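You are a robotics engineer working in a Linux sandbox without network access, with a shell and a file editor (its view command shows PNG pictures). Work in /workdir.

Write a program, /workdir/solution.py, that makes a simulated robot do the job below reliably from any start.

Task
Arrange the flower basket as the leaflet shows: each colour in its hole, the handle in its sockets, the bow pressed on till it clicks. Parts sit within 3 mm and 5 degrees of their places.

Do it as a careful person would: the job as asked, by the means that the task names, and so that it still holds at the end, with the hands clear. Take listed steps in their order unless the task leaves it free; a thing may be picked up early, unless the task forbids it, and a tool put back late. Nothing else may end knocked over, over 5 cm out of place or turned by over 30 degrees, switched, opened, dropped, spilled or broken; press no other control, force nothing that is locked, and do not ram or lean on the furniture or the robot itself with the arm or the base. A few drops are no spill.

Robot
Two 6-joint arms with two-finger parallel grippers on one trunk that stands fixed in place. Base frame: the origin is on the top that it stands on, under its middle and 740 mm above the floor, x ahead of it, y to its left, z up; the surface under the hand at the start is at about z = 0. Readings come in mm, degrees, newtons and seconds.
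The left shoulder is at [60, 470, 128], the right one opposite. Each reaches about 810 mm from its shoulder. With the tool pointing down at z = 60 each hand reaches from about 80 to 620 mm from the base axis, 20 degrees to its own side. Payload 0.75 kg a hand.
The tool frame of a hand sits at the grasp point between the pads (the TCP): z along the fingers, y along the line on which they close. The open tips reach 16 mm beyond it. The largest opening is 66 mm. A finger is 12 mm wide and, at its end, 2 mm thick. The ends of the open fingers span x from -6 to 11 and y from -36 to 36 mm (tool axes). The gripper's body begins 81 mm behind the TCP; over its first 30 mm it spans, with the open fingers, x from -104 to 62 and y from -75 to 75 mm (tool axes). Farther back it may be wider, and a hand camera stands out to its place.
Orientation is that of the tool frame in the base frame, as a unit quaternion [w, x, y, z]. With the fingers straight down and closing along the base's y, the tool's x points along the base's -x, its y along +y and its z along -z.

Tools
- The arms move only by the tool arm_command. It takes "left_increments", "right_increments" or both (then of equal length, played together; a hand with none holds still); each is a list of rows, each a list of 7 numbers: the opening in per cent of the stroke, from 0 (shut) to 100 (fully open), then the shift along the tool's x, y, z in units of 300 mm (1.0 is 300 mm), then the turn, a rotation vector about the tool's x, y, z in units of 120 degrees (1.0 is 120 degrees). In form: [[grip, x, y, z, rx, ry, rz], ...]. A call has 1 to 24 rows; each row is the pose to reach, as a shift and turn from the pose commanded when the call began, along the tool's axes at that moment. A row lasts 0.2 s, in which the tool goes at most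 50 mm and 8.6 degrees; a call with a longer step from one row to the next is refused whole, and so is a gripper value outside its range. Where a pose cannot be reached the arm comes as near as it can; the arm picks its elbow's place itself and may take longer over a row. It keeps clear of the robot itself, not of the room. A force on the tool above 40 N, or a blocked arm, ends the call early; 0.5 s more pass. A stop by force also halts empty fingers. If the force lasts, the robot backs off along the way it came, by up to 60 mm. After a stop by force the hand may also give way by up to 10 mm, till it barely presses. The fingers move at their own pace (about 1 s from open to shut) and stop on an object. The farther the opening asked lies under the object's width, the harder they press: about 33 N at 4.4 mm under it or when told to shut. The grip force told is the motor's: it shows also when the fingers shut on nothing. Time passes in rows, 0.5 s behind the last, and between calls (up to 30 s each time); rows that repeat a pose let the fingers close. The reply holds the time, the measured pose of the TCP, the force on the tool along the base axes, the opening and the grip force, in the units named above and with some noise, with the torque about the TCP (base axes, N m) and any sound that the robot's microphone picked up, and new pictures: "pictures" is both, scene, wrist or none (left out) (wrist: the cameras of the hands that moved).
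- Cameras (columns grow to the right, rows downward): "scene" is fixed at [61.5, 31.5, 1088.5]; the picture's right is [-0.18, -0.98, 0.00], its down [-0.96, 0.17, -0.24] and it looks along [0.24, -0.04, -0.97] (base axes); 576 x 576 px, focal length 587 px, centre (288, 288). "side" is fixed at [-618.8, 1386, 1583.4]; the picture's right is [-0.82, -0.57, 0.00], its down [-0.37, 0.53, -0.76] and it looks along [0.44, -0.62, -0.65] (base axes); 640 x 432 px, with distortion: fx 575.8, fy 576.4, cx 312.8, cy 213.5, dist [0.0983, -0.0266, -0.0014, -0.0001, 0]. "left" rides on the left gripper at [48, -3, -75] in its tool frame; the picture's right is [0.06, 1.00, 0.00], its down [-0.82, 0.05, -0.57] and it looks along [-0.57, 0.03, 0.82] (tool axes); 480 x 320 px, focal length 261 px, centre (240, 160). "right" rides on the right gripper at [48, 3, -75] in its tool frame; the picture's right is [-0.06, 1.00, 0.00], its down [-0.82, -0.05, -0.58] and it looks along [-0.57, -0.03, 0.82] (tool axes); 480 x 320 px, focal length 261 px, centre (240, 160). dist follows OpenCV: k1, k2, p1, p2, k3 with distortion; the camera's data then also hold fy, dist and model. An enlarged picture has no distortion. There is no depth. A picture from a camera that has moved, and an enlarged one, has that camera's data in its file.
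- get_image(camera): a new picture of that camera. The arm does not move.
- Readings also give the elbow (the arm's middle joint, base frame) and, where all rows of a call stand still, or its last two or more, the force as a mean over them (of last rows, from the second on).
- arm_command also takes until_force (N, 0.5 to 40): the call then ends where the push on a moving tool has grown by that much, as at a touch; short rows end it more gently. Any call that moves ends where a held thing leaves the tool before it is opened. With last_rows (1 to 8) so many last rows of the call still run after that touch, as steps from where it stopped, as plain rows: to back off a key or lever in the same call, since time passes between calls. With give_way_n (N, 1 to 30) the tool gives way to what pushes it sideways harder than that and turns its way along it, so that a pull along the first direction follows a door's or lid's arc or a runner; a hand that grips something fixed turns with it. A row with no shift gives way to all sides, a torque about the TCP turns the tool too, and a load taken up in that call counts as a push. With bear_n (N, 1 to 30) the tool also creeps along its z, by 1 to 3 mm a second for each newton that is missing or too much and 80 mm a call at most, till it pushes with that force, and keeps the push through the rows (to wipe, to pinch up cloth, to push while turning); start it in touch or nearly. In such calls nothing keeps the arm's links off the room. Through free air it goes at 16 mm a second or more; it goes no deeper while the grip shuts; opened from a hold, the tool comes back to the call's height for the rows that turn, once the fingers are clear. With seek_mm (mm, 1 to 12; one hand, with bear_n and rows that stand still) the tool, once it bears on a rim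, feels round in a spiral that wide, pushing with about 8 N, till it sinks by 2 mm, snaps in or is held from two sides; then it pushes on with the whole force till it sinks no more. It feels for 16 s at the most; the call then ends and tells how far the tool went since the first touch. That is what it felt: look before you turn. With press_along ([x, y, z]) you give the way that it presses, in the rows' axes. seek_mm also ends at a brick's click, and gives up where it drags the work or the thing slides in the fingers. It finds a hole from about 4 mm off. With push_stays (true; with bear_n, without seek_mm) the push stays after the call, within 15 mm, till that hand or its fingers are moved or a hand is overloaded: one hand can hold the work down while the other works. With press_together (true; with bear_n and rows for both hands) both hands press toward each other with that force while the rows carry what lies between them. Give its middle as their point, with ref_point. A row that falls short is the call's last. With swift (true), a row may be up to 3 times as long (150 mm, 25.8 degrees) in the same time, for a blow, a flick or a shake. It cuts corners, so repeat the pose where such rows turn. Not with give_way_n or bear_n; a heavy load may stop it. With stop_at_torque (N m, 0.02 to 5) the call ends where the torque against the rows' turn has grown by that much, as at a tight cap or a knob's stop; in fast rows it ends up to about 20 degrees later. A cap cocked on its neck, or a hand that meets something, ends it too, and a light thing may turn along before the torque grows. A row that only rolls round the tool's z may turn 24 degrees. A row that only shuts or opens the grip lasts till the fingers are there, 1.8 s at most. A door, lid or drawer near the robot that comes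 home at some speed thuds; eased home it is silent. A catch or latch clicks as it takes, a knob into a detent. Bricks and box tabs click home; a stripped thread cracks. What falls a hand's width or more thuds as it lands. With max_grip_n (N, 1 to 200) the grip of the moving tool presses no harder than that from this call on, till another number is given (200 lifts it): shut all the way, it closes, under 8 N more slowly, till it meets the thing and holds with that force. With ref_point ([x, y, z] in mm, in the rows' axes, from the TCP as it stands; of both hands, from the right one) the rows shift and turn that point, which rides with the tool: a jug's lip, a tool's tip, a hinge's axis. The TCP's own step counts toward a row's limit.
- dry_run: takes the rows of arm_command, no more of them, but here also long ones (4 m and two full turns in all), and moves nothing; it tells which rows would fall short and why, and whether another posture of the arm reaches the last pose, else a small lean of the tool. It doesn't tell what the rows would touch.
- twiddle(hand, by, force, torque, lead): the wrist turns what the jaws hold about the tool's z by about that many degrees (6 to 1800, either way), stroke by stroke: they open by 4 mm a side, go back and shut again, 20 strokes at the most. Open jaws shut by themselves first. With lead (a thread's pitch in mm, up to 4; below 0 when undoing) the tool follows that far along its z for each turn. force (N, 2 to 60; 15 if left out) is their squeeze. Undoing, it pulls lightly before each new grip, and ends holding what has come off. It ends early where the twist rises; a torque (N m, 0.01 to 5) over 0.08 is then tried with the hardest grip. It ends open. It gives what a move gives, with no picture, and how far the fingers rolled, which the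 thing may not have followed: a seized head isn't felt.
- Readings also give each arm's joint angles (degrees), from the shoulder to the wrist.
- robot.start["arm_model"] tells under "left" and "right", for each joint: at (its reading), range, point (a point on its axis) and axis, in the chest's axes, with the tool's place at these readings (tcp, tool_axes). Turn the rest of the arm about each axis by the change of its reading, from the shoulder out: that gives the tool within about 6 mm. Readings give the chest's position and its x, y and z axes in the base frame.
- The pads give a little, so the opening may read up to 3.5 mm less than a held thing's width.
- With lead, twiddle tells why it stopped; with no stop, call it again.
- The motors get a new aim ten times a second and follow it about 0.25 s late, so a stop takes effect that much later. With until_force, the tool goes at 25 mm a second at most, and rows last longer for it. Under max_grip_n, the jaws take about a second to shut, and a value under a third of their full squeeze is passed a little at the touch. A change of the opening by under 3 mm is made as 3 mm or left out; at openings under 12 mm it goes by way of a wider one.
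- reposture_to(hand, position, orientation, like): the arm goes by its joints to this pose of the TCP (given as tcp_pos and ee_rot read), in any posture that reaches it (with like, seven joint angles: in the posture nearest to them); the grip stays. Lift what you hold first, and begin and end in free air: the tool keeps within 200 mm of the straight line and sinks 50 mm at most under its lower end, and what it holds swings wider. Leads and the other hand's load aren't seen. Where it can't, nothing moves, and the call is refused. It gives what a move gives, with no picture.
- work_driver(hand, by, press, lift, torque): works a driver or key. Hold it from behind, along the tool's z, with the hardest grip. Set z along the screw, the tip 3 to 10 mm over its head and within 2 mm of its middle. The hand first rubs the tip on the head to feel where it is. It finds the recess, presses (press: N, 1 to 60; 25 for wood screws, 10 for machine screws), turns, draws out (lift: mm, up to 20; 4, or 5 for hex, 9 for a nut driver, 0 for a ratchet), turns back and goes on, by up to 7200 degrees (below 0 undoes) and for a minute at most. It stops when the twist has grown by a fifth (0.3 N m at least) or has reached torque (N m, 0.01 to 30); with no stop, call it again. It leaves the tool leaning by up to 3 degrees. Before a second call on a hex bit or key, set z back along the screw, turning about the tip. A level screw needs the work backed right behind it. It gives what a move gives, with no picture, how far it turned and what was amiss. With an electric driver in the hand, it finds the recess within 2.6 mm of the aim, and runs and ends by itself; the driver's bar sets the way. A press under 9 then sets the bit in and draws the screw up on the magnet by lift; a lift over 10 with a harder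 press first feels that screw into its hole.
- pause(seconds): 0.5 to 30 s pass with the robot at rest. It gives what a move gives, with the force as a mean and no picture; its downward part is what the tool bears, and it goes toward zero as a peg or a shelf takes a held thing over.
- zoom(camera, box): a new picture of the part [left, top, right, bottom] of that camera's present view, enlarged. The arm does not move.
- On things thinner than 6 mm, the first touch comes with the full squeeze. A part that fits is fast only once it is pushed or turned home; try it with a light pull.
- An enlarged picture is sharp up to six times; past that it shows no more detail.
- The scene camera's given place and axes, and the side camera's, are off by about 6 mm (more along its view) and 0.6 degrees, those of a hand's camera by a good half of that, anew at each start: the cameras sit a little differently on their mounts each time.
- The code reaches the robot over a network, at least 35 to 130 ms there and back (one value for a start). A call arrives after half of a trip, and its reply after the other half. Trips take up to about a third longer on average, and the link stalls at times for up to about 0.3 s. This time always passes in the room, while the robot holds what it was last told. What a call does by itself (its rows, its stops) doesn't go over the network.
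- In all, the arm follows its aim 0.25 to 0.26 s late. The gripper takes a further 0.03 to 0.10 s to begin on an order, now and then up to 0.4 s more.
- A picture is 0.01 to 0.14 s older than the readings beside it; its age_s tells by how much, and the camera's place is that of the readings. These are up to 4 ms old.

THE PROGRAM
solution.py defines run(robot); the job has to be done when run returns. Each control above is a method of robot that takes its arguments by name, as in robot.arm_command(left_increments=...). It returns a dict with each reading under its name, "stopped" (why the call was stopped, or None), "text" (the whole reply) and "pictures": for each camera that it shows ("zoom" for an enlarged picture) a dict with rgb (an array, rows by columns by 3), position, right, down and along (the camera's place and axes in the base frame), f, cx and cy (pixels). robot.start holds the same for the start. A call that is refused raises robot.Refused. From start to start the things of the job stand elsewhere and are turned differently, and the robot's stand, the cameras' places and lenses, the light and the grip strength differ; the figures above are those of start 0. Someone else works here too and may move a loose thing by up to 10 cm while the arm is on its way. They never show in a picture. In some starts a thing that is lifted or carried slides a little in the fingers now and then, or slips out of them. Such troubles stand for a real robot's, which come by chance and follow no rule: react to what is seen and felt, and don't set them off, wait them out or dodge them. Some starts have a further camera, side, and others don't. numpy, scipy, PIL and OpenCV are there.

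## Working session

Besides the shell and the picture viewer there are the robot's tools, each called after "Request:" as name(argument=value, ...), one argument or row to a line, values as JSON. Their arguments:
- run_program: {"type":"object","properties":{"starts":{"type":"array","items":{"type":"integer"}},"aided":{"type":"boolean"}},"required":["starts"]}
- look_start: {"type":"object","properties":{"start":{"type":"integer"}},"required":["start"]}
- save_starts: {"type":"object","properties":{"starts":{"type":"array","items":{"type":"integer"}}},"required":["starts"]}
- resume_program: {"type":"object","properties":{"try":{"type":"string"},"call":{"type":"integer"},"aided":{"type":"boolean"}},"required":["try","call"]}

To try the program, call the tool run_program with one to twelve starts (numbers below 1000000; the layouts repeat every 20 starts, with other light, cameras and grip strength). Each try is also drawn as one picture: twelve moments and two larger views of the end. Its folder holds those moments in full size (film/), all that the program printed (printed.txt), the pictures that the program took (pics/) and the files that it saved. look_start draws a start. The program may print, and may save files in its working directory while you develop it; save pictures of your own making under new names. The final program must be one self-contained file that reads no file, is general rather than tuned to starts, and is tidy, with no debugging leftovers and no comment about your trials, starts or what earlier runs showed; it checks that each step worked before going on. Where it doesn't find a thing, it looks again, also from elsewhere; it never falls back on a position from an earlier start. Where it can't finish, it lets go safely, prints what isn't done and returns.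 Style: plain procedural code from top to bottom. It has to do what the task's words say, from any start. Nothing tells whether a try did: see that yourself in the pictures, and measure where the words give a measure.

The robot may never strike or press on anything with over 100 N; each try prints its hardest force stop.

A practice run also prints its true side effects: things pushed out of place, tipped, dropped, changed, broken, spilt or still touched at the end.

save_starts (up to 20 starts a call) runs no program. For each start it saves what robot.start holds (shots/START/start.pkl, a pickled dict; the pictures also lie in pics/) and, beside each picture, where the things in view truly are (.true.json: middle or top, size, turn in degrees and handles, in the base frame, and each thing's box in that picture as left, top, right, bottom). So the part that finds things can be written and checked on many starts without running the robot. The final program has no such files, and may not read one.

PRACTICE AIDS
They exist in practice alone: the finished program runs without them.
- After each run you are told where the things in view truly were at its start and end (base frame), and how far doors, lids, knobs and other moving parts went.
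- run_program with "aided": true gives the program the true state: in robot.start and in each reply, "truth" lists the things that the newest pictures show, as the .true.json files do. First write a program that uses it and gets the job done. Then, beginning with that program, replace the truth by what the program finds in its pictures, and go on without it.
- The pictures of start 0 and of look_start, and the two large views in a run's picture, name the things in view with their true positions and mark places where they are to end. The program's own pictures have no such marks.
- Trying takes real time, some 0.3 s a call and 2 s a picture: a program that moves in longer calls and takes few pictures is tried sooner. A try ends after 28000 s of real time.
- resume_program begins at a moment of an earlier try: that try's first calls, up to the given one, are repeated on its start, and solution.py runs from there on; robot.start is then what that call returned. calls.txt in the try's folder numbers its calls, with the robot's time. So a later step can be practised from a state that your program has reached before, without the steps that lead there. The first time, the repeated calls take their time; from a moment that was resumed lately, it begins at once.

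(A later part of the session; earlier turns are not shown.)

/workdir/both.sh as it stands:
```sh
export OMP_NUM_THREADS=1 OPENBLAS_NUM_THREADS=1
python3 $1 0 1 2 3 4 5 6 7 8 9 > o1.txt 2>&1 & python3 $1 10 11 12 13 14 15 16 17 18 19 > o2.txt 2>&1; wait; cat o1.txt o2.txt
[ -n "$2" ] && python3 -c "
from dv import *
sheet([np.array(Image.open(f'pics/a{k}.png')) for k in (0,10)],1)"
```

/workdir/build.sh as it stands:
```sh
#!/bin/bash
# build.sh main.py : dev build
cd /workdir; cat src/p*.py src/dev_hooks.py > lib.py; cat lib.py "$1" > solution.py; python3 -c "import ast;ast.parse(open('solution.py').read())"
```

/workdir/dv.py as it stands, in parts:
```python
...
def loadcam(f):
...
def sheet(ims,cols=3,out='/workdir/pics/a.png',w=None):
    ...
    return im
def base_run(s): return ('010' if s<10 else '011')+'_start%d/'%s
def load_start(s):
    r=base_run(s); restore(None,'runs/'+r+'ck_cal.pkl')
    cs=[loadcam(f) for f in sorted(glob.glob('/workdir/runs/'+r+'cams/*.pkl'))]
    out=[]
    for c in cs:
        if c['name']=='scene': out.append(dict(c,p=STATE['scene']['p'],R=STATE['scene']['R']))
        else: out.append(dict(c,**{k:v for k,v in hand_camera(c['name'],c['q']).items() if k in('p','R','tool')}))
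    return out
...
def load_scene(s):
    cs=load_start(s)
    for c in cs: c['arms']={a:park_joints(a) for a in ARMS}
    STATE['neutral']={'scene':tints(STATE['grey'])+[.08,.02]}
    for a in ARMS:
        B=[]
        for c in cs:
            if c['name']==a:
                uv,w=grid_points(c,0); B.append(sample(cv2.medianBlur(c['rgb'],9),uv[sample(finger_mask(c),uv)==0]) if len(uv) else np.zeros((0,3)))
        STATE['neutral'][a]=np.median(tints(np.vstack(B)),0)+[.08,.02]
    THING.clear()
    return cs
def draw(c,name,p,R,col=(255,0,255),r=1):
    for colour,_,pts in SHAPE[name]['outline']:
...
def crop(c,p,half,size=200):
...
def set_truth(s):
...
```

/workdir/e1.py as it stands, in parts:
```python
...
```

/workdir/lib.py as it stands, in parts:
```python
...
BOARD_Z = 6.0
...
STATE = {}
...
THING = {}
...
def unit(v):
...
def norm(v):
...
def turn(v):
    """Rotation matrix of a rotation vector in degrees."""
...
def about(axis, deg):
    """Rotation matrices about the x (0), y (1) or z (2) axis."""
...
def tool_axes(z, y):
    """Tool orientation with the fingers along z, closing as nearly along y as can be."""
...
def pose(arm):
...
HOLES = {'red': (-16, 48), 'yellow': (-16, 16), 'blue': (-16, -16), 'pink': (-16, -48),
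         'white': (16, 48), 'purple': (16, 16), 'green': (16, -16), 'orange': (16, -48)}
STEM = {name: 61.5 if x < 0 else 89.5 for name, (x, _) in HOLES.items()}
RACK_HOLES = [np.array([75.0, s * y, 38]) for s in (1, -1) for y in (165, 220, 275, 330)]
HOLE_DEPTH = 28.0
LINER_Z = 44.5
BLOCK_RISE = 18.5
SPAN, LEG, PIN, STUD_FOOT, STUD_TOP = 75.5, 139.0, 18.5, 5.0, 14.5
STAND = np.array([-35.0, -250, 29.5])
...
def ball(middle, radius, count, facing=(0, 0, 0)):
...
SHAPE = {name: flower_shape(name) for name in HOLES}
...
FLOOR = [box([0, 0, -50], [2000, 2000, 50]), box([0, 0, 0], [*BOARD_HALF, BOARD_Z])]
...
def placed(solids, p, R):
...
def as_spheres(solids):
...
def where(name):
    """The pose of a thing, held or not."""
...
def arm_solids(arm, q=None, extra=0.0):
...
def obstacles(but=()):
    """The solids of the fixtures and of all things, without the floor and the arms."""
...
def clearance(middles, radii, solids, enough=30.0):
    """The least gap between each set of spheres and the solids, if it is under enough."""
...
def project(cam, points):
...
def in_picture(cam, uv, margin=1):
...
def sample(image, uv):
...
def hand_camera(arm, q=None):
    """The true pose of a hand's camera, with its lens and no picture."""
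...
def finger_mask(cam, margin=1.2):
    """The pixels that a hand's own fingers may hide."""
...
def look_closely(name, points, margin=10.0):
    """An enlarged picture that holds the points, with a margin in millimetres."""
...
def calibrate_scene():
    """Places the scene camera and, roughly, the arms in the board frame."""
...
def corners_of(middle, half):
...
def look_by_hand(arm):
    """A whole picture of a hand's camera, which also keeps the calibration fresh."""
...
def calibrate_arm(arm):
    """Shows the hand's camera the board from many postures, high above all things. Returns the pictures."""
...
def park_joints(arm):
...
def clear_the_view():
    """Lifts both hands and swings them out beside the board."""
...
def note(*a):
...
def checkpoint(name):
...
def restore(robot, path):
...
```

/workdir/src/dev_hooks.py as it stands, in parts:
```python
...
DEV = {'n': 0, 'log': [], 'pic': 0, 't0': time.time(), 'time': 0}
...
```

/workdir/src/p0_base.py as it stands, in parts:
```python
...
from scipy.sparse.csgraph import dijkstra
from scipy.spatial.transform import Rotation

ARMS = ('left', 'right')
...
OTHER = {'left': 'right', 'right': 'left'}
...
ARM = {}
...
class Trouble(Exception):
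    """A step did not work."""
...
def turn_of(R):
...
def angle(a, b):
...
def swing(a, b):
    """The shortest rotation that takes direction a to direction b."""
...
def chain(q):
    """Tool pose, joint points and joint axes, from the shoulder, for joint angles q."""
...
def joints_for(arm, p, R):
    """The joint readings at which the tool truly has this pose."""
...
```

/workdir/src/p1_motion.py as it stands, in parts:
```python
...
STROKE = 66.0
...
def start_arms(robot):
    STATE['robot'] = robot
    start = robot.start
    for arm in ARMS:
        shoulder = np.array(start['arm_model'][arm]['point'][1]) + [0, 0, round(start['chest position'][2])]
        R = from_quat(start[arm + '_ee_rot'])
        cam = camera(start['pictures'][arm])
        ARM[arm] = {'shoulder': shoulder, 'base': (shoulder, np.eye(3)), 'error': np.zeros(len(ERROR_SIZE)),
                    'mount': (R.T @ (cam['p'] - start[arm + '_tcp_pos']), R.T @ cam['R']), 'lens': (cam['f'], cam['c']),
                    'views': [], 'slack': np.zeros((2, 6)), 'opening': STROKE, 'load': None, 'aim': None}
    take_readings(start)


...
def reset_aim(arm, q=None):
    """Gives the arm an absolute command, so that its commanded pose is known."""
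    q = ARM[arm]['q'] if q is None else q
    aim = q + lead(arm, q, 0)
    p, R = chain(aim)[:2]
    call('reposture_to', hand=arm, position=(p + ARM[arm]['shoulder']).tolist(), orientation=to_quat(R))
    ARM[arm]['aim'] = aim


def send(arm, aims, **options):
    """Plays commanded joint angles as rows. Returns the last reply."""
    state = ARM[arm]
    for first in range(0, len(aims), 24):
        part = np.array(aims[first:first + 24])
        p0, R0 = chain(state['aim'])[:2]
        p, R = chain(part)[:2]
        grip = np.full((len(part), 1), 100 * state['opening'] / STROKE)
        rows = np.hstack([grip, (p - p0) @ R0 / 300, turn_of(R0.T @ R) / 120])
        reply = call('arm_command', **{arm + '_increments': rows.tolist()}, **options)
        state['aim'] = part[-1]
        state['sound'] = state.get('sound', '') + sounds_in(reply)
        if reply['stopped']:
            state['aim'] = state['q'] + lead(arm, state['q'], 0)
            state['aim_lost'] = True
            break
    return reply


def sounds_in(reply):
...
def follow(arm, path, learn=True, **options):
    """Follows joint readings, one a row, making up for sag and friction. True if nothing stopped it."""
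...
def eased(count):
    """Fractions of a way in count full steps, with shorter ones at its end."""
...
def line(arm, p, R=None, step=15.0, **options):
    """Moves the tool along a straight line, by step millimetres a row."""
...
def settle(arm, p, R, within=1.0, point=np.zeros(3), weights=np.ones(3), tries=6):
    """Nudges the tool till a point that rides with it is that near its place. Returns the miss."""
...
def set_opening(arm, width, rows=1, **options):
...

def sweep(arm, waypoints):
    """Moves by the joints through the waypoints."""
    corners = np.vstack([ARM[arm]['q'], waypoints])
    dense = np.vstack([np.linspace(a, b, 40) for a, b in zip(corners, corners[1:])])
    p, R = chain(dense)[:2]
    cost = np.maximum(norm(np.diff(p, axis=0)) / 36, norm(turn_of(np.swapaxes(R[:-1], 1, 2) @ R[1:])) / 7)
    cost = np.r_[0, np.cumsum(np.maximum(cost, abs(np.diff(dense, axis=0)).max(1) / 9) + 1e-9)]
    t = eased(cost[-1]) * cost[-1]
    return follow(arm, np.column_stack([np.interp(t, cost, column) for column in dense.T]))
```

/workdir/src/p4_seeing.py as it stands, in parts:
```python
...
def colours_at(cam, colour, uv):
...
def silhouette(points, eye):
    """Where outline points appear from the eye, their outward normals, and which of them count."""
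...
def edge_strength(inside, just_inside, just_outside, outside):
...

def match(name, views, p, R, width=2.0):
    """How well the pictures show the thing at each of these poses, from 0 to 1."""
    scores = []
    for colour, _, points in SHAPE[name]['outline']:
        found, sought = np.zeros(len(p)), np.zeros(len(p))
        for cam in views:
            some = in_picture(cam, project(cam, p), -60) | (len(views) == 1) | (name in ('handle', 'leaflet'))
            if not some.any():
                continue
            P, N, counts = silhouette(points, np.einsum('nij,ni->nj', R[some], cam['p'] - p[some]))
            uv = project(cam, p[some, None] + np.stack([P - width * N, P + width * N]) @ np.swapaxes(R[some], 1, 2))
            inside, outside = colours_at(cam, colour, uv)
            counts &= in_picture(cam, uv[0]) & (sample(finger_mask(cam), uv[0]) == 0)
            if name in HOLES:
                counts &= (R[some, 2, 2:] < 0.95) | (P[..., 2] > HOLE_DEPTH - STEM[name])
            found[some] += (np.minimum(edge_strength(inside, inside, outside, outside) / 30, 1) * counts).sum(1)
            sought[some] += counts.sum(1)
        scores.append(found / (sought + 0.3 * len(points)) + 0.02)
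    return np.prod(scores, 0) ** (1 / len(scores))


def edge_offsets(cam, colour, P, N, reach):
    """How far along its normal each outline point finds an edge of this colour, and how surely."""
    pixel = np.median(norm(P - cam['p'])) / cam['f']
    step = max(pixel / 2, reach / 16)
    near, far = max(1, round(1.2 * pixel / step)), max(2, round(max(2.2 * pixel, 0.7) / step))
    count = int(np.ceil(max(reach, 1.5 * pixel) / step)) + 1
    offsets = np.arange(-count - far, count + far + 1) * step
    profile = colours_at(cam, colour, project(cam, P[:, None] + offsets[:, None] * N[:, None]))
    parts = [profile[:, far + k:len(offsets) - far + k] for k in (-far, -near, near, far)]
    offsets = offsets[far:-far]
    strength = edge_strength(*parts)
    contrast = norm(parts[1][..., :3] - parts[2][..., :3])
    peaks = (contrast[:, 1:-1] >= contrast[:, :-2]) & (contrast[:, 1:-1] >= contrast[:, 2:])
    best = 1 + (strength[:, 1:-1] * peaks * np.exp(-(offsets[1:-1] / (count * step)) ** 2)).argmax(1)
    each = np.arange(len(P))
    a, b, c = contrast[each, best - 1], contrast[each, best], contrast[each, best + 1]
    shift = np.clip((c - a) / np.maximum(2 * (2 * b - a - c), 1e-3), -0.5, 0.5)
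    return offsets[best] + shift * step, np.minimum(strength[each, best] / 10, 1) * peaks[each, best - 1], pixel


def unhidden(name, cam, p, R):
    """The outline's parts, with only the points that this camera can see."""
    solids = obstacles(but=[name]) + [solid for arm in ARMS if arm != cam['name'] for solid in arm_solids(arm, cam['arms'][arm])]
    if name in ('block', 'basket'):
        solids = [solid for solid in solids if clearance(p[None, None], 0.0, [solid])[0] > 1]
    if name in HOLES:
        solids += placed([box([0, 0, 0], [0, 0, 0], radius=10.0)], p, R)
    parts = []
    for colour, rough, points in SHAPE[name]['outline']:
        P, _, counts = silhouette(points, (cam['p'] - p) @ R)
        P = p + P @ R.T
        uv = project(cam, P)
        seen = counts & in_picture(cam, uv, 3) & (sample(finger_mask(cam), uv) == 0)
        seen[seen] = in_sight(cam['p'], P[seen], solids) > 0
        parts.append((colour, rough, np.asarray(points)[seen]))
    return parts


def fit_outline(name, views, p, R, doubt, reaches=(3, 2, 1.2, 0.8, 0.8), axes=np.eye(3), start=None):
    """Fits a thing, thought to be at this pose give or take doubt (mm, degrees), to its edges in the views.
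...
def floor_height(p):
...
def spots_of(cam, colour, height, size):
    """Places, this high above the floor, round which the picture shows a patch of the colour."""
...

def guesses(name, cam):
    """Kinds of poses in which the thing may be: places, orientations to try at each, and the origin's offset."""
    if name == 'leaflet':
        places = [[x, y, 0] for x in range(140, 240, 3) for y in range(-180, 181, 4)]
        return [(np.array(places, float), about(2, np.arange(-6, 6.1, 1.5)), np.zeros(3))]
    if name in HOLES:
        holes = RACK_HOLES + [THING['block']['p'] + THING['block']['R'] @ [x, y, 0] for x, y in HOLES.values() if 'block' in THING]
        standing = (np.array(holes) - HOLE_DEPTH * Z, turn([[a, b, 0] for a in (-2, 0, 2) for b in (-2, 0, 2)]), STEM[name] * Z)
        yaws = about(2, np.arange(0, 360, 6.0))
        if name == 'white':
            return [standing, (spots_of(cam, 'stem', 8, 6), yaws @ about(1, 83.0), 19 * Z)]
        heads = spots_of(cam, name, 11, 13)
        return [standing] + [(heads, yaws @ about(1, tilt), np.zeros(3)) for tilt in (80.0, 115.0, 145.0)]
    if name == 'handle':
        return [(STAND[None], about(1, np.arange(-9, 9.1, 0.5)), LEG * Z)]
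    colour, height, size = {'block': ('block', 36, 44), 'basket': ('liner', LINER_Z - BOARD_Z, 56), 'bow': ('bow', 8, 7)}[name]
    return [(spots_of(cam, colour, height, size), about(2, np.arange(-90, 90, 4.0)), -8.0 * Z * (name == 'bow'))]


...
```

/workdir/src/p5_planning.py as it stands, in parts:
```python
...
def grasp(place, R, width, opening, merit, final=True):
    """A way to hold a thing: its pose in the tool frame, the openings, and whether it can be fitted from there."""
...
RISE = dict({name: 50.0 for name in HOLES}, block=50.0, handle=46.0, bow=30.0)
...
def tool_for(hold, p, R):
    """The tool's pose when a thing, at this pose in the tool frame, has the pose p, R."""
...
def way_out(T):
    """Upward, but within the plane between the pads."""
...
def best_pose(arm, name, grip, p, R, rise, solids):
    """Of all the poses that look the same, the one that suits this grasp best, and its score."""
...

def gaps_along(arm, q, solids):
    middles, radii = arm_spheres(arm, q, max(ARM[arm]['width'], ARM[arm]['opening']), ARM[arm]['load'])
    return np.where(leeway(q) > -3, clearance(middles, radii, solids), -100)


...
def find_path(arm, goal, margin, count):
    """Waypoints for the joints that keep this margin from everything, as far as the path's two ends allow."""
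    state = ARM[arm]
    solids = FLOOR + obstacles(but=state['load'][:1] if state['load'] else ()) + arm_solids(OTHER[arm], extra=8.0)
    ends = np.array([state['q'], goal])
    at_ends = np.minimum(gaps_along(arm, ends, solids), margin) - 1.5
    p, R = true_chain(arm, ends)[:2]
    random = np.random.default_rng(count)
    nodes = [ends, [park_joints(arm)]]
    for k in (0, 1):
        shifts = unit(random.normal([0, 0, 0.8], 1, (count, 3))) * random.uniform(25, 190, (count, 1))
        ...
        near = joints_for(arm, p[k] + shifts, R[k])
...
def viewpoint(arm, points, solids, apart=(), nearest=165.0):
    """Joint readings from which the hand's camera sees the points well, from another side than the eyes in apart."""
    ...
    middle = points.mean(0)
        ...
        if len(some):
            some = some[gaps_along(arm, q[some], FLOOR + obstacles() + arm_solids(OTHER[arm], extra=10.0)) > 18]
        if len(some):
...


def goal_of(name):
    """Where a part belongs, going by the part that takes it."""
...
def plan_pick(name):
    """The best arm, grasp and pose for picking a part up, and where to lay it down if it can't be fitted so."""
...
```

```bash
cd /workdir && python3 - <<'EOF'
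s=open('src/p4_seeing.py').read()

old=s[s.index("def match(name"):s.index("def edge_offsets")]
new='''def behind_head(points, eye):
    sight = unit(eye[..., None, :] - points)
    return norm(points + sight * np.maximum(-(points * sight).sum(-1, keepdims=True), 0)) < 10.5


def match(name, views, p, R, width=2.0, parts=2):
    """How well the pictures show the thing, or the first parts of its outline, at each of these poses: from 0 to 1."""
    if len(p) > 3000:
        return np.r_[match(name, views, p[:3000], R[:3000], width, parts), match(name, views, p[3000:], R[3000:], width, parts)]
    scores = []
    for colour, _, points in SHAPE[name]['outline'][:parts]:
        found, sought = np.zeros(len(p)), np.zeros(len(p))
        for cam in views:
            some = in_picture(cam, project(cam, p), -60) | (name not in HOLES and len(views) < 4)
            if not some.any():
                continue
            eyes = np.einsum('nij,ni->nj', R[some], cam['p'] - p[some])
            P, N, counts = silhouette(points, eyes)
            uv = project(cam, p[some, None] + np.stack([P - width * N, P + width * N]) @ np.swapaxes(R[some], 1, 2))
            inside, outside = colours_at(cam, colour, uv)
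            counts &= in_picture(cam, uv[0]) & (sample(finger_mask(cam), uv[0]) == 0)
            if colour == 'stem':
                sunk = (R[some, 2, 2:] > 0.95) & (p[some, 2:] + P[..., 2] < 38 + 25 * (abs(p[some, 1:2]) < 100))
                counts &= ~behind_head(P, eyes) & ~sunk
            found[some] += (np.minimum(edge_strength(inside, inside, outside, outside) / 30, 1) * counts).sum(1)
            sought[some] += counts.sum(1)
        scores.append(found / (sought + 0.3 * len(points)) + 0.02)
    return np.prod(scores, 0) ** (1 / len(scores))


'''
s=s.replace(old,new)

old=s[s.index("    if name in ('block', 'basket'):\n        solids = [solid"):s.index("    parts = []\n")]
new='''    if name == 'basket':
        solids += placed(SHAPE[name]['solids'][:-1], p, R)
'''
s=s.replace(old,new)
s=s.replace("""        P, _, counts = silhouette(points, (cam['p'] - p) @ R)
        P = p + P @ R.T
""","""        P, _, counts = silhouette(points, (cam['p'] - p) @ R)
        if colour == 'stem':
            counts &= ~behind_head(P, (cam['p'] - p) @ R)
        P = p + P @ R.T
""")

old=s[s.index("def guesses(name, cam):"):]
new='''def leading(scores, p, count, apart, each):
    """The best few of each of the best groups of places."""
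    scores, chosen = scores.copy(), []
    for _ in range(count):
        if len(scores) and scores.max() > 0.1:
            alike = np.nonzero(norm(p - p[scores.argmax()]) < apart)[0]
            chosen += list(alike[np.argsort(-scores[alike])[:each]])
            scores[alike] = 0
    return np.array(chosen, int)


def crossed(places, turns):
    return np.repeat(places, len(turns), 0), np.tile(turns, (len(places), 1, 1))


def hole_mouths():
    block = [THING['block']['p'] + THING['block']['R'] @ [x, y, 0] for x, y in HOLES.values() if 'block' in THING]
    return np.array(RACK_HOLES + block)


def likelihood(name, p, R):
    """How likely a loose thing is to rest in each of these poses."""
    if name not in HOLES:
        return np.ones(len(p))
    tips = p - STEM[name] * R[..., 2]
    in_hole = (norm((tips + HOLE_DEPTH * R[..., 2])[:, None] - hole_mouths()).min(1) < 4) & (R[:, 2, 2] > 0.99)
    stems = p[:, None] - np.array([0.4, 0.6, 0.8, 0.97])[:, None] * STEM[name] * R[:, None, :, 2]
    solids = FLOOR + obstacles(but=[name])
    head, stem = clearance(p[:, None], 11.0, solids, 8.0), clearance(stems, 2.5, solids, 8.0)
    lying = np.exp(-((p[:, 2] - floor_height(p) - 11) / 3) ** 2 - ((tips[:, 2] - floor_height(tips) - 2.5) / 3.5) ** 2)
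    leaning = np.exp(-(head / np.where(head < 0, 7, 12)) ** 2 - (stem / np.where(stem < 0, 7, 12)) ** 2)
    return np.where(in_hole, 1.0, 0.3 + 0.45 * leaning + 0.25 * lying * (np.minimum(head, stem) > -4))


def flower_guesses(name, views, first):
    """Poses in the holes, and with the head wherever the pictures show a ball of its colour."""
    heads = [np.zeros((0, 3))]
    for cam in views[:first]:
        spots = spots_of(cam, name, 11, 13)
        spots = spots[leading(match(name, [cam], *crossed(spots, np.eye(3)[None]), 2.5, 1), spots, 12 if name == 'white' else 4, 8, 2)]
        sight = (cam['p'] - spots) / (cam['p'] - spots)[:, 2:]
        heads += [spots + rise * sight for rise in range(0, 130, 6)]
    heads = np.vstack(heads)
    scores = match(name, views, *crossed(heads, np.eye(3)[None]), 2.5, 1) * (1 + 0.15 * (heads[:, 2] < 19))
    ways = np.array(ball([0, 0, 0], 0, 900))[:, 3:6]
    lying = crossed(heads[leading(scores, heads, 8 if name == 'white' else 5, 9, 1)], tool_axes(ways, [0.6, 0.64, 0.48]))
    standing = crossed(hole_mouths() + (STEM[name] - HOLE_DEPTH) * Z, np.eye(3)[None])
    return np.vstack([lying[0], standing[0]]), np.vstack([lying[1], standing[1]])


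def guesses(name, views, first):
    """Poses in which a thing may be. The first of the views suggest them."""
    if name in HOLES:
        return flower_guesses(name, views, first)
    if name == 'leaflet':
        places = np.array([[x, y, 0.0] for x in range(140, 240, 3) for y in range(-180, 181, 4)])
        return crossed(places, about(2, np.arange(-6, 6.1, 1.5)))
    if name == 'handle':
        R = about(1, np.arange(-9, 9.1, 0.5))
        return STAND + LEG * R[..., 2], R
    colour, height, size = {'block': ('block', 36, 44), 'basket': ('liner', LINER_Z - BOARD_Z, 56), 'bow': ('bow', 8, 7)}[name]
    found = []
    for cam in views[:first]:
        spots = spots_of(cam, colour, height, size) - 8 * Z * (name == 'bow')
        p, R = crossed(spots[::len(spots) // 800 + 1], about(2, np.arange(-90, 90, 4.0)))
        best = leading(match(name, [cam], p, R), p, 4, 15, 8)
        found.append((p[best], R[best]))
    return np.vstack([p for p, _ in found]), np.vstack([R for _, R in found])


def looseness(name):
    """How far, in millimetres and degrees, a thing that rests may lie from a guess."""
    kinds = {'leaflet': [3, 3, 0.1, 0.1, 0.1, 1], 'handle': [3, 1, 1, 0.5, 1.5, 0.5], 'basket': [3, 3, 0.1, 0.1, 0.1, 2],
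             'block': [3, 3, 0.7, 1, 1, 3], 'bow': [3, 3, 2, 6, 6, 5]}
    return np.array(kinds.get(name, [2.5, 2.5, 2, 6, 6, 6]))


def climb(name, views, p, R, loose, prior, spreads=(0.8, 0.6, 0.4, 0.25)):
    """Betters the best of these poses by random steps. Returns the best score and its pose."""
    random = np.random.default_rng(0)
    scores = match(name, views, p, R, 2.5) * prior(p, R)
    for spread in spreads:
        top = np.repeat(np.argsort(-scores)[:8], 50)
        jitter = random.normal(0, spread, (len(top), 6)) * loose * (np.arange(len(top)) % 50 > 0)[:, None]
        p, R = p[top] + jitter[:, :3], turn(jitter[:, 3:]) @ R[top]
        scores = match(name, views, p, R, 1.4 + min(spread, 1.1)) * prior(p, R)
    k = scores.argmax()
    return scores[k], p[k], R[k]


def best_guess(name, views, first=None):
    """How well the pictures show a loose thing at best, and at which pose."""
    p, R = guesses(name, views, first)
    if name in THING:
        p, R = np.vstack([p, THING[name]['p']]), np.vstack([R, THING[name]['R'][None]])
    if not len(p):
        return 0.0, None, None
    return climb(name, views, p, R, looseness(name), lambda p, R: likelihood(name, p, R))


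'''
s=s.replace(old,new)
open('src/p4_seeing.py','w').write(s)
s=open('dv.py').read()
s=s.replace("def base_run(s): return","def base_run(s): return '012_start%d/'%s if s in (1,4,5,10,17) else")
s=s.replace("    STATE['neutral']={'scene'","    THING.clear()\n    if 'neutral' in STATE and 'grey' not in STATE: return cs\n    STATE['neutral']={'scene'")
s=s.replace("    r=base_run(s); restore(None","    STATE.clear(); r=base_run(s); restore(None")
s=s.replace("        else: out.append(dict(c,**","        elif c['f']<300: out.append(dict(c,**")
open('dv.py','w').write(s)
EOF
sed -i 's/^BAD=.*/BAD=set()/' t10.py; ./build.sh e1.py; bash both.sh t10.py 1 | sed 's/lea.*bow/bow/'
```

```text
0 29s bow 0.87 red 0.83 yel 0.58 blu 0.67 pin 0.81 whi 0.45 pur 0.37 gre 0.48 ora 0.38
1 29s bow 0.77 red 0.45 yel 0.84 blu 0.75 pin 0.55 whi 0.46 pur 0.33 gre 0.46 ora 0.48
2 30s bow 0.91 red 0.81 yel 0.64 blu !1.2/6:0.63 pin 0.87 whi 0.42 pur 0.44 gre 0.45 ora 0.47
3 31s bow 0.81 red 0.45 yel !6.0/14:0.83 blu 0.84 pin 0.91 whi 0.43 pur 0.43 gre 0.41 ora 0.53
4 33s bow 0.85 red 0.94 yel 0.78 blu 0.81 pin 0.65 whi 0.48 pur 0.45 gre 0.46 ora 0.56
5 30s bow 0.79 red 0.45 yel 0.70 blu !3.1/6:0.59 pin 0.71 whi 0.46 pur 0.42 gre 0.47 ora 0.43
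6 30s bow 0.71 red 0.87 yel 0.59 blu 0.70 pin 0.77 whi 0.50 pur 0.50 gre 0.54 ora 0.55
7 31s bow 0.79 red 0.90 yel 0.66 blu 0.73 pin 0.63 whi 0.44 pur 0.36 gre 0.45 ora 0.44
8 32s bow 0.76 red 0.51 yel 0.60 blu 0.50 pin 0.46 whi 0.46 pur 0.47 gre 0.47 ora 0.57
9 34s bow 0.85 red 0.55 yel 0.49 blu 0.80 pin 0.89 whi 0.48 pur 0.51 gre 0.57 ora 0.43
10 32s bow 0.76 red 0.91 yel 0.51 blu 0.59 pin 0.93 whi 0.49 pur 0.47 gre 0.53 ora 0.56
11 29s bow 0.77 red 0.66 yel 0.71 blu 0.82 pin 0.70 whi 0.64 pur 0.42 gre 0.58 ora 0.52
12 31s bow 0.81 red 0.94 yel 0.87 blu 0.85 pin 0.55 whi 0.45 pur 0.50 gre 0.45 ora 0.55
13 33s bow 0.79 red 0.90 yel 0.68 blu 0.85 pin 0.76 whi 0.32 pur 0.44 gre !113.6/3:0.39 ora 0.50
14 31s bow 0.84 red 0.80 yel 0.81 blu !4.7/10:0.63 pin !12.4/30:0.84 whi 0.58 pur 0.60 gre 0.50 ora 0.63
15 31s bow 0.70 red 0.97 yel 0.32 blu 0.84 pin 0.55 whi 0.69 pur 0.59 gre 0.59 ora 0.58
16 29s bow 0.83 red 0.94 yel 0.74 blu 0.62 pin 0.72 whi 0.49 pur 0.42 gre 0.50 ora 0.47
17 32s bow 0.84 red 0.91 yel 0.65 blu 0.60 pin 0.79 whi 0.42 pur 0.38 gre 0.47 ora 0.47
18 35s bow 0.89 red 0.59 yel 0.88 blu 0.71 pin 0.82 whi 0.45 pur 0.35 gre 0.43 ora 0.41
19 33s bow 0.79 red !4.2/9:0.73 yel 0.77 blu 0.89 pin 0.91 whi 0.52 pur 0.50 gre 0.52 ora 0.53
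```

```bash
cd /workdir && ls src && cut -c1-90 o1.txt o2.txt | grep -n '!' | head -5; cat > t14.py <<'EOF'
from dv import *
cs=load_scene(13); T=set_truth(13); ims=[]
p,R=where('green')
for c in cs:
    if in_picture(c,project(c,p),0) and (p-c['p'])@c['R'][:,2]>0:
        sc=match('green',[c],p[None],R[None],2,1)[0]; sc2=match('green',[c],p[None]-[0,110,0],R[None],2,1)[0]
        k=crop(c,p-[0,55,0],100,200); k['tag']='%.2f %.2f'%(sc,sc2); ims.append(k)
sheet(ims,6)
EOF
python3 t14.py
```

```text
dev_hooks.py
p0_base.py
p1_motion.py
p2_shapes.py
p3_camera.py
p4_seeing.py
p5_planning.py
3:2 30s lea 0.71 bas 0.83 blo 0.95 han 0.60 bow 0.91 red 0.81 yel 0.64 blu !1.2/6:0.63 pin 0
4:3 31s lea 0.73 bas 0.86 blo 0.95 han 0.52 bow 0.81 red 0.45 yel !6.0/14:0.83 blu 0.84 pin 
6:5 30s lea !4.6/0:0.68 bas 0.77 blo 0.94 han 0.57 bow 0.79 red 0.45 yel 0.70 blu !3.1/6:0.5
15:14 31s lea 0.66 bas 0.82 blo 0.93 han 0.57 bow 0.84 red 0.80 yel 0.81 blu !4.7/10:0.63 pin
19:18 35s lea !4.0/0:0.70 bas 0.88 blo 0.95 han 0.60 bow 0.89 red 0.59 yel 0.88 blu 0.71 pin 
```

View /workdir/pics/a.png

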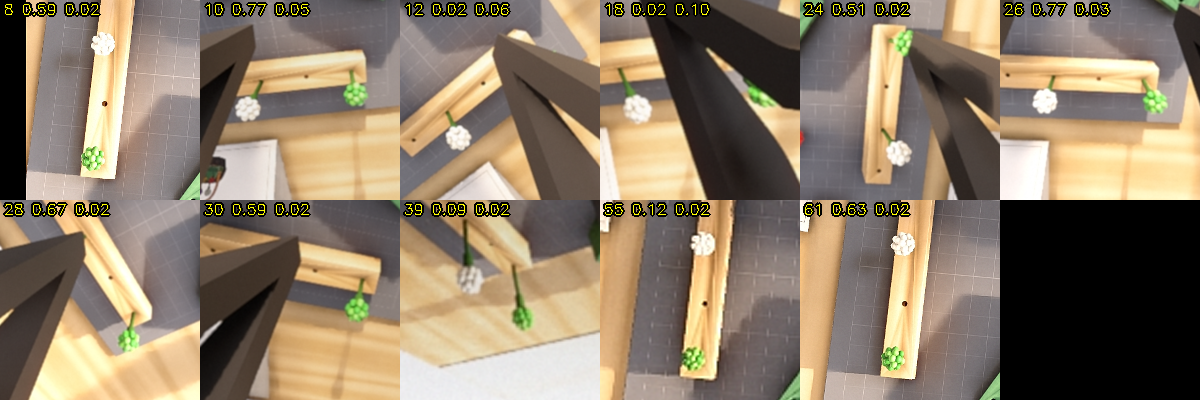

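```bash
cd /workdir && cat > t14.py <<'EOF'
from dv import *
cs=load_scene(13); T=set_truth(13); ims=[]
tiles=[c for c in cs if c['tag']=='tile'][1:]; hands=[c for c in cs if c['name']!='scene']; views=tiles+hands
p0,R0=where('green'); del THING['green']
sc,p,R=best_guess('green',views,6); print(sc,p,R[:,2],p0,likelihood('green',p[None],R[None]),likelihood('green',p0[None],R0[None]))
for a,b in((p,R),(p0,R0)): print([match('green',views,a[None],b[None],w,k)[0].round(2) for w in (2.5,1.6) for k in (1,2)])
for c in views:
    if in_picture(c,project(c,p),0) and (p-c['p'])@c['R'][:,2]>0:
        k=crop(c,p,70,160); k['tag']='%.2f'%match('green',[c],p[None],R[None],2,1)[0]; ims.append(draw(k,'green',p,R))
sheet(ims,8)
EOF
python3 t14.py
```

```text
0.3778551905145317 [-55.08 308.87 103.04] [0.04 0.04 1.  ] [ 72.66 329.    99.48] [1.] [1.]
[np.float64(0.37), np.float64(0.43), np.float64(0.3), np.float64(0.37)]
[np.float64(0.8), np.float64(0.29), np.float64(0.68), np.float64(0.24)]
```

View /workdir/pics/a.png

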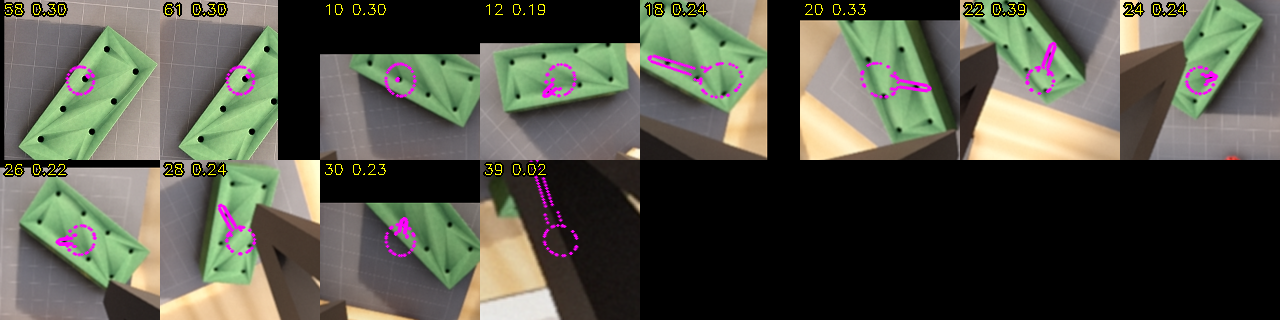

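```bash
cd /workdir && python3 - <<'EOF'
s=open('src/p4_seeing.py').read()
s=s.replace("""    return np.prod(scores, 0) ** (1 / len(scores))
""","""    return scores[0] ** 0.65 * scores[-1] ** 0.35
""")
s=s.replace("""        top = np.repeat(np.argsort(-scores)[:8], 50)
""","""        top = np.repeat(np.r_[np.argsort(-scores)[:5], leading(scores, p, 4, 12, 1)], 50)
""")
s=s.rstrip()+'''


def on_anchor(cam, name):
    """The camera, shifted across its view till the thing stands where it is known to be."""
    p, R = where(name)
    seen, _, share, _ = fit_outline(name, [cam], p, R, [1.5, 1.5, 0.2, 0.01, 0.01, 0.01], (2.5, 1.5, 0.8, 0.8), cam['R'])
    shift = (p - seen) * (share[0] > 0.3)
    return dict(cam, p=cam['p'] + shift, tool=(cam['tool'][0] + shift, cam['tool'][1]))


def extent(name, p, R):
    """Points that span a thing."""
    spheres = as_spheres(SHAPE[name]['solids'])
    points = p + np.vstack([spheres[:, :3] + spheres[:, 3:] * way for way in (X, Y, Z, -X, -Y, -Z)]) @ R.T
    return points[ConvexHull(points).vertices]


'''
open('src/p4_seeing.py','w').write(s)
s=open('src/p0_base.py').read()
s=s.replace("from scipy.spatial.transform","from scipy.spatial import ConvexHull\nfrom scipy.spatial.transform")
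open('src/p0_base.py','w').write(s)

s=open('src/p1_motion.py').read()
old=s[s.index("def sweep(arm, waypoints):"):]
new='''def sweep(arm, waypoints, gaps_at=None):
    """Moves by the joints through the waypoints, slowly where the gaps to other things are small."""
    corners = np.vstack([ARM[arm]['q'], waypoints])
    dense = np.vstack([np.linspace(a, b, 50) for a, b in zip(corners, corners[1:])])
    p, R = chain(dense)[:2]
    cost = np.maximum(norm(np.diff(p, axis=0)) / 36, norm(turn_of(np.swapaxes(R[:-1], 1, 2) @ R[1:])) / 7)
    cost = np.maximum(cost, abs(np.diff(dense, axis=0)).max(1) / 9)
    if gaps_at:
        cost /= np.clip(gaps_at(dense[1:]) / 28, 0.15, 1)
    cost = np.r_[0, np.cumsum(cost + 1e-9)]
    t = eased(cost[-1]) * cost[-1]
    return follow(arm, np.column_stack([np.interp(t, cost, column) for column in dense.T]))


'''
s=s.replace(old,new)
s=s.replace("    ARM[arm]['aim'] = aim\n","    ARM[arm].update(aim=aim, aim_lost=False)\n")
s=s.replace("'load': None, 'aim': None}","'load': None, 'aim': None, 'sound': ''}")
s=s.replace("state['sound'] = state.get('sound', '') + sounds_in(reply)","state['sound'] += sounds_in(reply)")
open('src/p1_motion.py','w').write(s)

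s=open('src/p5_planning.py').read()
s=s.replace('''def gaps_along(arm, q, solids):''','''def surroundings(arm):
    """The solids that an arm, with what it holds, has to keep clear of."""
    return FLOOR + obstacles(but=(ARM[arm]['load'] or ())[:1]) + arm_solids(OTHER[arm], extra=8.0)


def gaps_along(arm, q, solids):''')
s=s.replace("""    solids = FLOOR + obstacles(but=state['load'][:1] if state['load'] else ()) + arm_solids(OTHER[arm], extra=8.0)
""","""    solids = surroundings(arm)
""")
s=s.replace("FLOOR + obstacles() + arm_solids(OTHER[arm], extra=10.0)) > 18]","surroundings(arm)) > 20]")
open('src/p5_planning.py','w').write(s)
EOF
cat > src/p6_skills.py <<'EOF'
# ---------------------------------------------------------------- getting about

def travel(arm, goal):
    """Takes the arm to these joint readings round all obstacles."""
    if ARM[arm]['aim_lost']:
        reset_aim(arm)
    for margin, count in ((16, 30), (16, 60), (9, 90), (5, 140)):
        path = find_path(arm, goal, margin, count)
        if path is not None:
            solids = surroundings(arm)
            if not sweep(arm, path, lambda q: gaps_along(arm, q, solids)):
                raise Trouble('the ' + arm + ' arm met something on its way')
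            return
        if not parked(OTHER[arm]) and norm(goal - park_joints(arm)) > 1:
            park(OTHER[arm])
    raise Trouble('the ' + arm + ' arm found no free way')


def parked(arm):
    return abs(ARM[arm]['q'] - park_joints(arm)).max() < 4


def park(arm):
    if not parked(arm):
        travel(arm, park_joints(arm))


def watch(arm, points, hidden_by, apart=()):
    """Takes an empty hand to where its camera sees the points. True if there is such a place."""
    q = viewpoint(arm, points, obstacles(but=hidden_by) + arm_solids(OTHER[arm]), apart)
    if q is not None:
        ARM[arm]['opening'] = STROKE
        travel(arm, q)
        look_by_hand(arm)
    return q is not None


# ---------------------------------------------------------------- finding

def scene_tiles():
    return [look_closely('scene', corners_of([x, y, 10], [150, 185, 0]), 0) for x in (-180, 100) for y in (-335, 0, 335)]


def survey(pictures):
    """Finds all things, in the scene camera's pictures and in these of the hands."""
    front = look_closely('scene', [[x, y, 0] for x in (130, 280) for y in (-330, 330)], 0)
    tiles = scene_tiles()
    for name in ['leaflet', 'basket', 'block', 'handle', 'bow', *HOLES]:
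        score, p, R = best_guess(name, [front], 1) if name == 'leaflet' else best_guess(name, tiles + pictures, len(tiles))
        if score > 0.25:
            THING[name] = {'p': p, 'R': R, 'views': []}
        note('survey', name, score, p)


def refit(name, views, older=()):
    """Fits a resting thing to new pictures and to those that showed it there before. True if the new ones show it."""
    thing = THING[name]
    every = [*views, *older]
    loose = looseness(name)
    score, p, R = climb(name, every, thing['p'][None], thing['R'][None], loose, lambda p, R: likelihood(name, p, R), (1.2, 0.8, 0.5, 0.3))
    p, R, shares, cov = fit_outline(name, every, p, R, 0.6 * loose, (1.5, 1, 0.8, 0.8))
    fresh = match(name, views, p[None], R[None])[0]
    note('refit', name, 'score', score, fresh, 'shares', shares, 'p', p, 'z', R[:, 2], 'moved', p - thing['p'], angle(R[:, 2], thing['R'][:, 2]), 'sd', np.sqrt(np.diag(cov)) * [1, 1, 1, 57, 57, 57])
    if fresh < 0.25:
        return False
    thing.update(p=p, R=R, views=every[:4])
    return True


def inspect(name):
    """Looks at a resting thing from near by, with the scene camera as a second eye. True if it is there."""
    p, R = where(name)
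    points = extent(name, p, R)
    views = [look_closely('scene', points, 25)]
    for arm in sorted(ARMS, key=lambda arm: norm(ARM[arm]['base'][0] - p)):
        if watch(arm, p + np.array([[0, 0, 0], [0, 0, -0.5 * STEM.get(name, 0)]]) @ R.T, [name], [STATE['scene']['p']]):
            return refit(name, [look_closely(arm, points, 15)], views)
    return refit(name, views)


# ---------------------------------------------------------------- picking up

def held(arm, p, R):
    """Notes that the arm's load has this pose now."""
    tool, axes = pose(arm)
    ARM[arm]['load'] = (ARM[arm]['load'][0], (p - tool) @ axes, axes.T @ R)


def as_held(name, R, like):
    """Of the poses that look the same as R, the one nearest to like."""
    if name in HOLES:
        return swing(like[:, 2], R[:, 2]) @ like
    return R @ about(2, 180.0 * (R[:, 1] @ like[:, 1] < 0))


def pick(name, arm, grip, at):
    """Picks a part up with this grasp."""
    state, thing = ARM[arm], THING[name]
    hold = grip['p'], grip['R']
    park(OTHER[arm])
    P, T = tool_for(hold, *at)
    rise = lift_of(name, *at) * way_out(T)
    state['opening'] = grip['opening']
    set_opening(arm, grip['opening'])
    travel(arm, joints_for(arm, P + rise, T))
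    look_by_hand(arm)
    if not refit(name, [look_closely(arm, extent(name, *at), 12)], thing['views']):
        raise Trouble('the ' + name + ' is not where it was')
    P, T = tool_for(hold, thing['p'], as_held(name, thing['R'], at[1]))
    note('settle', settle(arm, P + rise, T, 1.5))
    line(arm, P + 5 * way_out(T), T, 6.0)
    note('settle', settle(arm, P + 5 * way_out(T), T, 1.0, weights=np.array([1, 1, 0.4])))
    line(arm, P, T, 2.0)
    note('settle', settle(arm, P, T, 1.0, tries=2), pose(arm)[0] - P)
    set_opening(arm, 0, max_grip_n=SQUEEZE.get(name, 10))
    note('width', state['width'])
    if not -5 < state['width'] - grip['width'] < 4:
        raise Trouble('the fingers missed the ' + name)
    state['load'] = (name, None, None)
    held(arm, thing['p'], as_held(name, thing['R'], at[1]))
    thing['views'] = []
    line(arm, pose(arm)[0] + 0.3 * rise, T, 4.0)
    line(arm, pose(arm)[0] + 0.7 * rise, T, 8.0)
    check_load(arm, [look_closely(arm, extent(name, *where(name)), 15)])


SQUEEZE = {'block': 20, 'handle': 20, 'bow': 20}


def lift_of(name, p, R):
    return 25.0 if name in HOLES and R[2, 2] < 0.9 else RISE[name]


def check_load(arm, views):
    """Fits what the arm holds to the pictures."""
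    name, place, axes = ARM[arm]['load']
    p0, R0 = where(name)
    tool, T = pose(arm)

    def prior(p, R):
        return np.exp(-0.05 * norm((p - p0) @ T / [5, 1.5, 5]) ** 2 - 0.05 * norm(turn_of(R @ R0.T) @ T / [8, 15, 8]) ** 2)

    score, p, R = climb(name, views, p0[None], R0[None], np.array([2, 2, 2, 4, 4, 4]), prior, (1.2, 0.8, 0.5, 0.3))
    R = as_held(name, R, R0)
    p, R, shares, cov = fit_outline(name, views, p0, R0, [3, 1, 3, 5, 8, 5], (1.5, 1, 0.8, 0.8, 0.8), T, (p, R))
    held(arm, p, R)
    note('load', name, 'score', score, 'shares', shares, 'in hand', ARM[arm]['load'][1], 'change', ARM[arm]['load'][1] - place, turn_of(ARM[arm]['load'][2] @ axes.T), 'sd', np.sqrt(np.diag(cov)) * [1, 1, 1, 57, 57, 57])
    return cov


def let_go(arm, opening, rise):
    """Opens the fingers and draws the hand up."""
    name = ARM[arm]['load'][0]
    p, R = where(name)
    THING[name].update(p=p, R=R, views=[])
    ARM[arm]['load'] = None
    set_opening(arm, opening)
    tool, T = pose(arm)
    line(arm, tool + rise * way_out(T), T, 6.0)


# ---------------------------------------------------------------- fitting

def ends_of(name):
    """The points of a part that go in first, in its own frame."""
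    if name in HOLES:
        return np.array([[0, 0, -STEM[name]]])
    return np.array({'block': [[0, y, -36] for y in (-65, 65)], 'handle': [[0, y, -LEG - PIN] for y in (-SPAN, SPAN)], 'bow': [[0, 0, 0]]}[name], float)


DEPTH = dict({name: HOLE_DEPTH for name in HOLES}, block=36 - BLOCK_RISE, handle=PIN, bow=STUD_TOP - STUD_FOOT)
ANCHOR = dict({name: 'block' for name in HOLES}, block='basket', handle='block', bow='handle')


def above(arm, name, height):
    """The tool's pose that holds the part this high above its place."""
    p, R = goal_of(name)
    return tool_for(ARM[arm]['load'][1:], p + height * R[:, 2], as_held(name, R, where(name)[1]))


def miss_of(name):
    """How far the part's ends lie beside and above their places."""
    p, R = where(name)
    goal, axes = goal_of(name)
    return (p + ends_of(name) @ R.T - goal - ends_of(name) @ as_held(name, axes, R).T) @ axes


def measure(arm, eyes):
    """Measures the held part against the part that takes it."""
    name = ARM[arm]['load'][0]
    goal, axes = goal_of(name)
    p, R = where(name)
    points = np.vstack([extent(name, p, R), goal + ends_of(name) @ axes.T + DEPTH[name] * Z])
    views = [on_anchor(look_closely(eye, points, 14), ANCHOR[name]) for eye in eyes]
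    note('anchor shifts', *[cam['p'] - hand_camera(cam['name'])['p'] for cam in views])
    check_load(arm, views)
    note('miss', miss_of(name))


def line_up(arm, name, height, within):
    load = ARM[arm]['load']
    end = load[1] + load[2] @ ends_of(name).mean(0)
    return settle(arm, *above(arm, name, height), within, end, np.array([1, 1, 0.35]), 8)


def bring(arm, name):
    """Carries a part to just above its place and lines it up by sight."""
    load = ARM[arm]['load']
    grip = grasp(load[1], load[2], ARM[arm]['width'], ARM[arm]['width'] + 10, 0)
    score, p, R = best_pose(arm, name, grip, *goal_of(name), RISE[name], obstacles(but=[name]))
    note('bring', name, score)
    if score == -np.inf:
        raise Trouble('the ' + name + ' cannot be fitted as it is held')
    travel(arm, joints_for(arm, *tool_for(load[1:], p + RISE[name] * Z, R)))
    look_by_hand(arm)
    line(arm, *above(arm, name, DEPTH[name] + 10), 6.0)
    p, R = where(name)
    ends = p + ends_of(name) @ R.T
    eyes = [arm] + [OTHER[arm]] * watch(OTHER[arm], np.vstack([ends, ends - 9 * Z]), [name], [hand_camera(arm)['p']])
    measure(arm, eyes)
    for attempt in range(4):
        note('line up', line_up(arm, name, DEPTH[name] + 3, 0.5))
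        measure(arm, eyes)
        if norm(miss_of(name)[:, :2]).max() < 0.8:
            break
    return eyes


EOF
cat > e5.py <<'EOF'
def run(robot):
    start_arms(robot)
    clear_the_view()
    calibrate_scene()
    pics=[]
    for arm in ARMS:
        pics+=calibrate_arm(arm)
        sweep(arm,[park_joints(arm)])
    survey(pics)
    checkpoint('survey')
    inspect('basket')
    inspect('block')
    sc,arm,grip,at,rest=plan_pick('block')[0]
    note('plan',sc,arm,grip['p'])
    pick('block',arm,grip,at)
    checkpoint('picked')
    eyes=bring(arm,'block')
    checkpoint('brought')
EOF
./build.sh e5.py
```

```text
(no output)
```

Request:
run_program(
  starts=[7],
)

```text
start 7: the program ran to its end; ended at 169 s after 129 calls; force stops 0; side effects: posy block is still touched; picture: runs/013_start7/film.png
truly, at the start (base frame, mm): stem block middle [277.0, 265.0, 24.0], turned 103.0 degrees; red bud bunch middle [383.0, 261.0, 14.0], turned -174.0 degrees; yellow bud bunch middle [464.0, -381.0, 14.0], turned -94.0 degrees; blue bud bunch middle [389.0, -375.0, 13.0], turned -150.0 degrees; pink bud bunch middle [382.0, -101.0, 16.0], turned -96.0 degrees; white bud bunch middle [421.0, 225.0, 61.0], turned -90.0 degrees; purple bud bunch middle [421.0, -270.0, 61.0], turned -90.0 degrees; green bud bunch middle [419.0, 334.0, 61.0], turned -90.0 degrees; orange bud bunch middle [421.0, -160.0, 61.0], turned -90.0 degrees; basket handle middle [310.0, -245.0, 97.0], turned -90.0 degrees; ribbon bow middle [151.0, -243.0, 8.0], turned -116.0 degrees; cane flower basket middle [345.0, 5.0, 32.0], turned -90.0 degrees; grey parts board middle [345.0, 5.0, 19.0], turned -90.0 degrees
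truly, at the end (base frame, mm): stem block middle [345.0, 5.0, 66.0], turned 90.0 degrees; red bud bunch middle [383.0, 261.0, 14.0], turned -174.0 degrees; yellow bud bunch middle [464.0, -381.0, 14.0], turned -94.0 degrees; blue bud bunch middle [389.0, -375.0, 13.0], turned -150.0 degrees; pink bud bunch middle [382.0, -101.0, 16.0], turned -96.0 degrees; white bud bunch middle [421.0, 225.0, 61.0], turned -90.0 degrees; purple bud bunch middle [421.0, -270.0, 61.0], turned -90.0 degrees; green bud bunch middle [419.0, 334.0, 61.0], turned -90.0 degrees; orange bud bunch middle [421.0, -160.0, 61.0], turned -90.0 degrees; basket handle middle [310.0, -245.0, 97.0], turned -90.0 degrees; ribbon bow middle [151.0, -243.0, 8.0], turned -116.0 degrees; cane flower basket middle [345.0, 5.0, 32.0], turned -90.0 degrees; grey parts board middle [345.0, 5.0, 19.0], turned -90.0 degrees; basket leaflet middle [630.0, 5.0, 133.0], turned -90.0 degrees
```

```bash
cd /workdir && grep -v 'text:' runs/013_start7/log.txt | grep -v survey | cut -c1-250; cat >> dv.py <<'EOF'
def show(run,first=0,last=9999,cols=4,w=400,zoomed=False,ids=None):
    ims=[]
    for f in sorted(glob.glob(f'/workdir/runs/{run}*/cams/*.pkl')):
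        n=int(f[-8:-4])
        if (n in ids) if ids else first<=n<=last:
            c=loadcam(f)
            if zoomed and c['f']<300: continue
            g=f.replace('/cams/','/fits/')
            if os.path.exists(g):
                for name,p,R,cp in pickle.load(open(g,'rb')): draw(dict(c,p=cp),name,p,R,r=1.0)
            ims.append(c)
    sheet(ims,cols,w=w)
EOF
cat >> src/dev_hooks.py <<'EOF'
_fit_outline = fit_outline
def fit_outline(name, views, *a, **k):
    r = _fit_outline(name, views, *a, **k)
    if os.path.isdir('cams'):
        os.makedirs('fits', exist_ok=True)
        for cam in views:
            if cam.get('id', 0) > DEV['n'] - 4:
                f = 'fits/%04d.pkl' % cam['id']
                old = pickle.load(open(f, 'rb')) if os.path.exists(f) else []
                pickle.dump(old + [(name, r[0], r[1], cam['p'])], open(f, 'wb'))
    return r
EOF
./build.sh e5.py; python3 -c "
from dv import *
show('013',72)"
```

```text
[96 122s] refit basket score 0.78 0.53 shares [0.85 0.99] p [ 0.38  0.09 44.74] z [ 0. -0.  1.] moved [ 0.74 -0.69  0.17] 0.05 sd [0.27 0.25 0.06 0.06 0.06 0.11]
[101 130s] refit block score 0.66 0.27 shares [0.87 1.  ] p [-67.93 260.06  41.17] z [0. 0. 1.] moved [ 0.35  0.18 -0.46] 0.54 sd [0.27 0.23 0.25 0.11 0.18 0.07]
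[101 130s] plan -3.51 left [ 3. -0.  2.]
[105 135s] refit block score 0.75 0.73 shares [1.   0.88 1.  ] p [-68.   260.18  41.16] z [-0.  0.  1.] moved [-0.07  0.11 -0.01] 0.13 sd [0.2  0.19 0.21 0.1  0.17 0.06]
[105 135s] settle 1.1
[107 138s] settle 0.66
[108 140s] settle 0.91 [ 0.04  0.73 -0.55]
[109 141s] width 55.6
[112 145s] load block score 0.72 shares [1.] in hand [ 1.94 -0.11  0.69] change [ 0.   -0.38 -0.05] [-0.23 -0.23 -0.14] sd [0.3  0.33 0.39 0.26 0.37 0.13]
[112 145s] CHECKPOINT picked real 153s
[112 145s] bring block -3.16
[120 162s] anchor shifts [0. 0. 0.] [-0.26  0.37  0.01]
[120 162s] load block score 0.67 shares [0.99 0.95] in hand [ 2.09 -0.22  0.32] change [ 0.15 -0.11 -0.37] [0.05 0.41 0.11] sd [0.25 0.23 0.26 0.14 0.21 0.12]
[120 162s] miss [[-0.65  1.63 24.77]
 [-1.28  1.65 23.  ]]
[127 168s] line up 0.2
[129 168s] anchor shifts [0. 0. 0.] [-0.17  0.21  0.  ]
[129 168s] load block score 0.67 shares [0.97 0.96] in hand [ 2.17 -0.29  0.39] change [ 0.09 -0.08  0.07] [ 0.05 -0.11  0.01] sd [0.25 0.23 0.27 0.15 0.22 0.11]
[129 168s] miss [[ 0.08  0.13 20.53]
 [-0.57  0.14 19.76]]
[129 168s] CHECKPOINT brought real 185s
```

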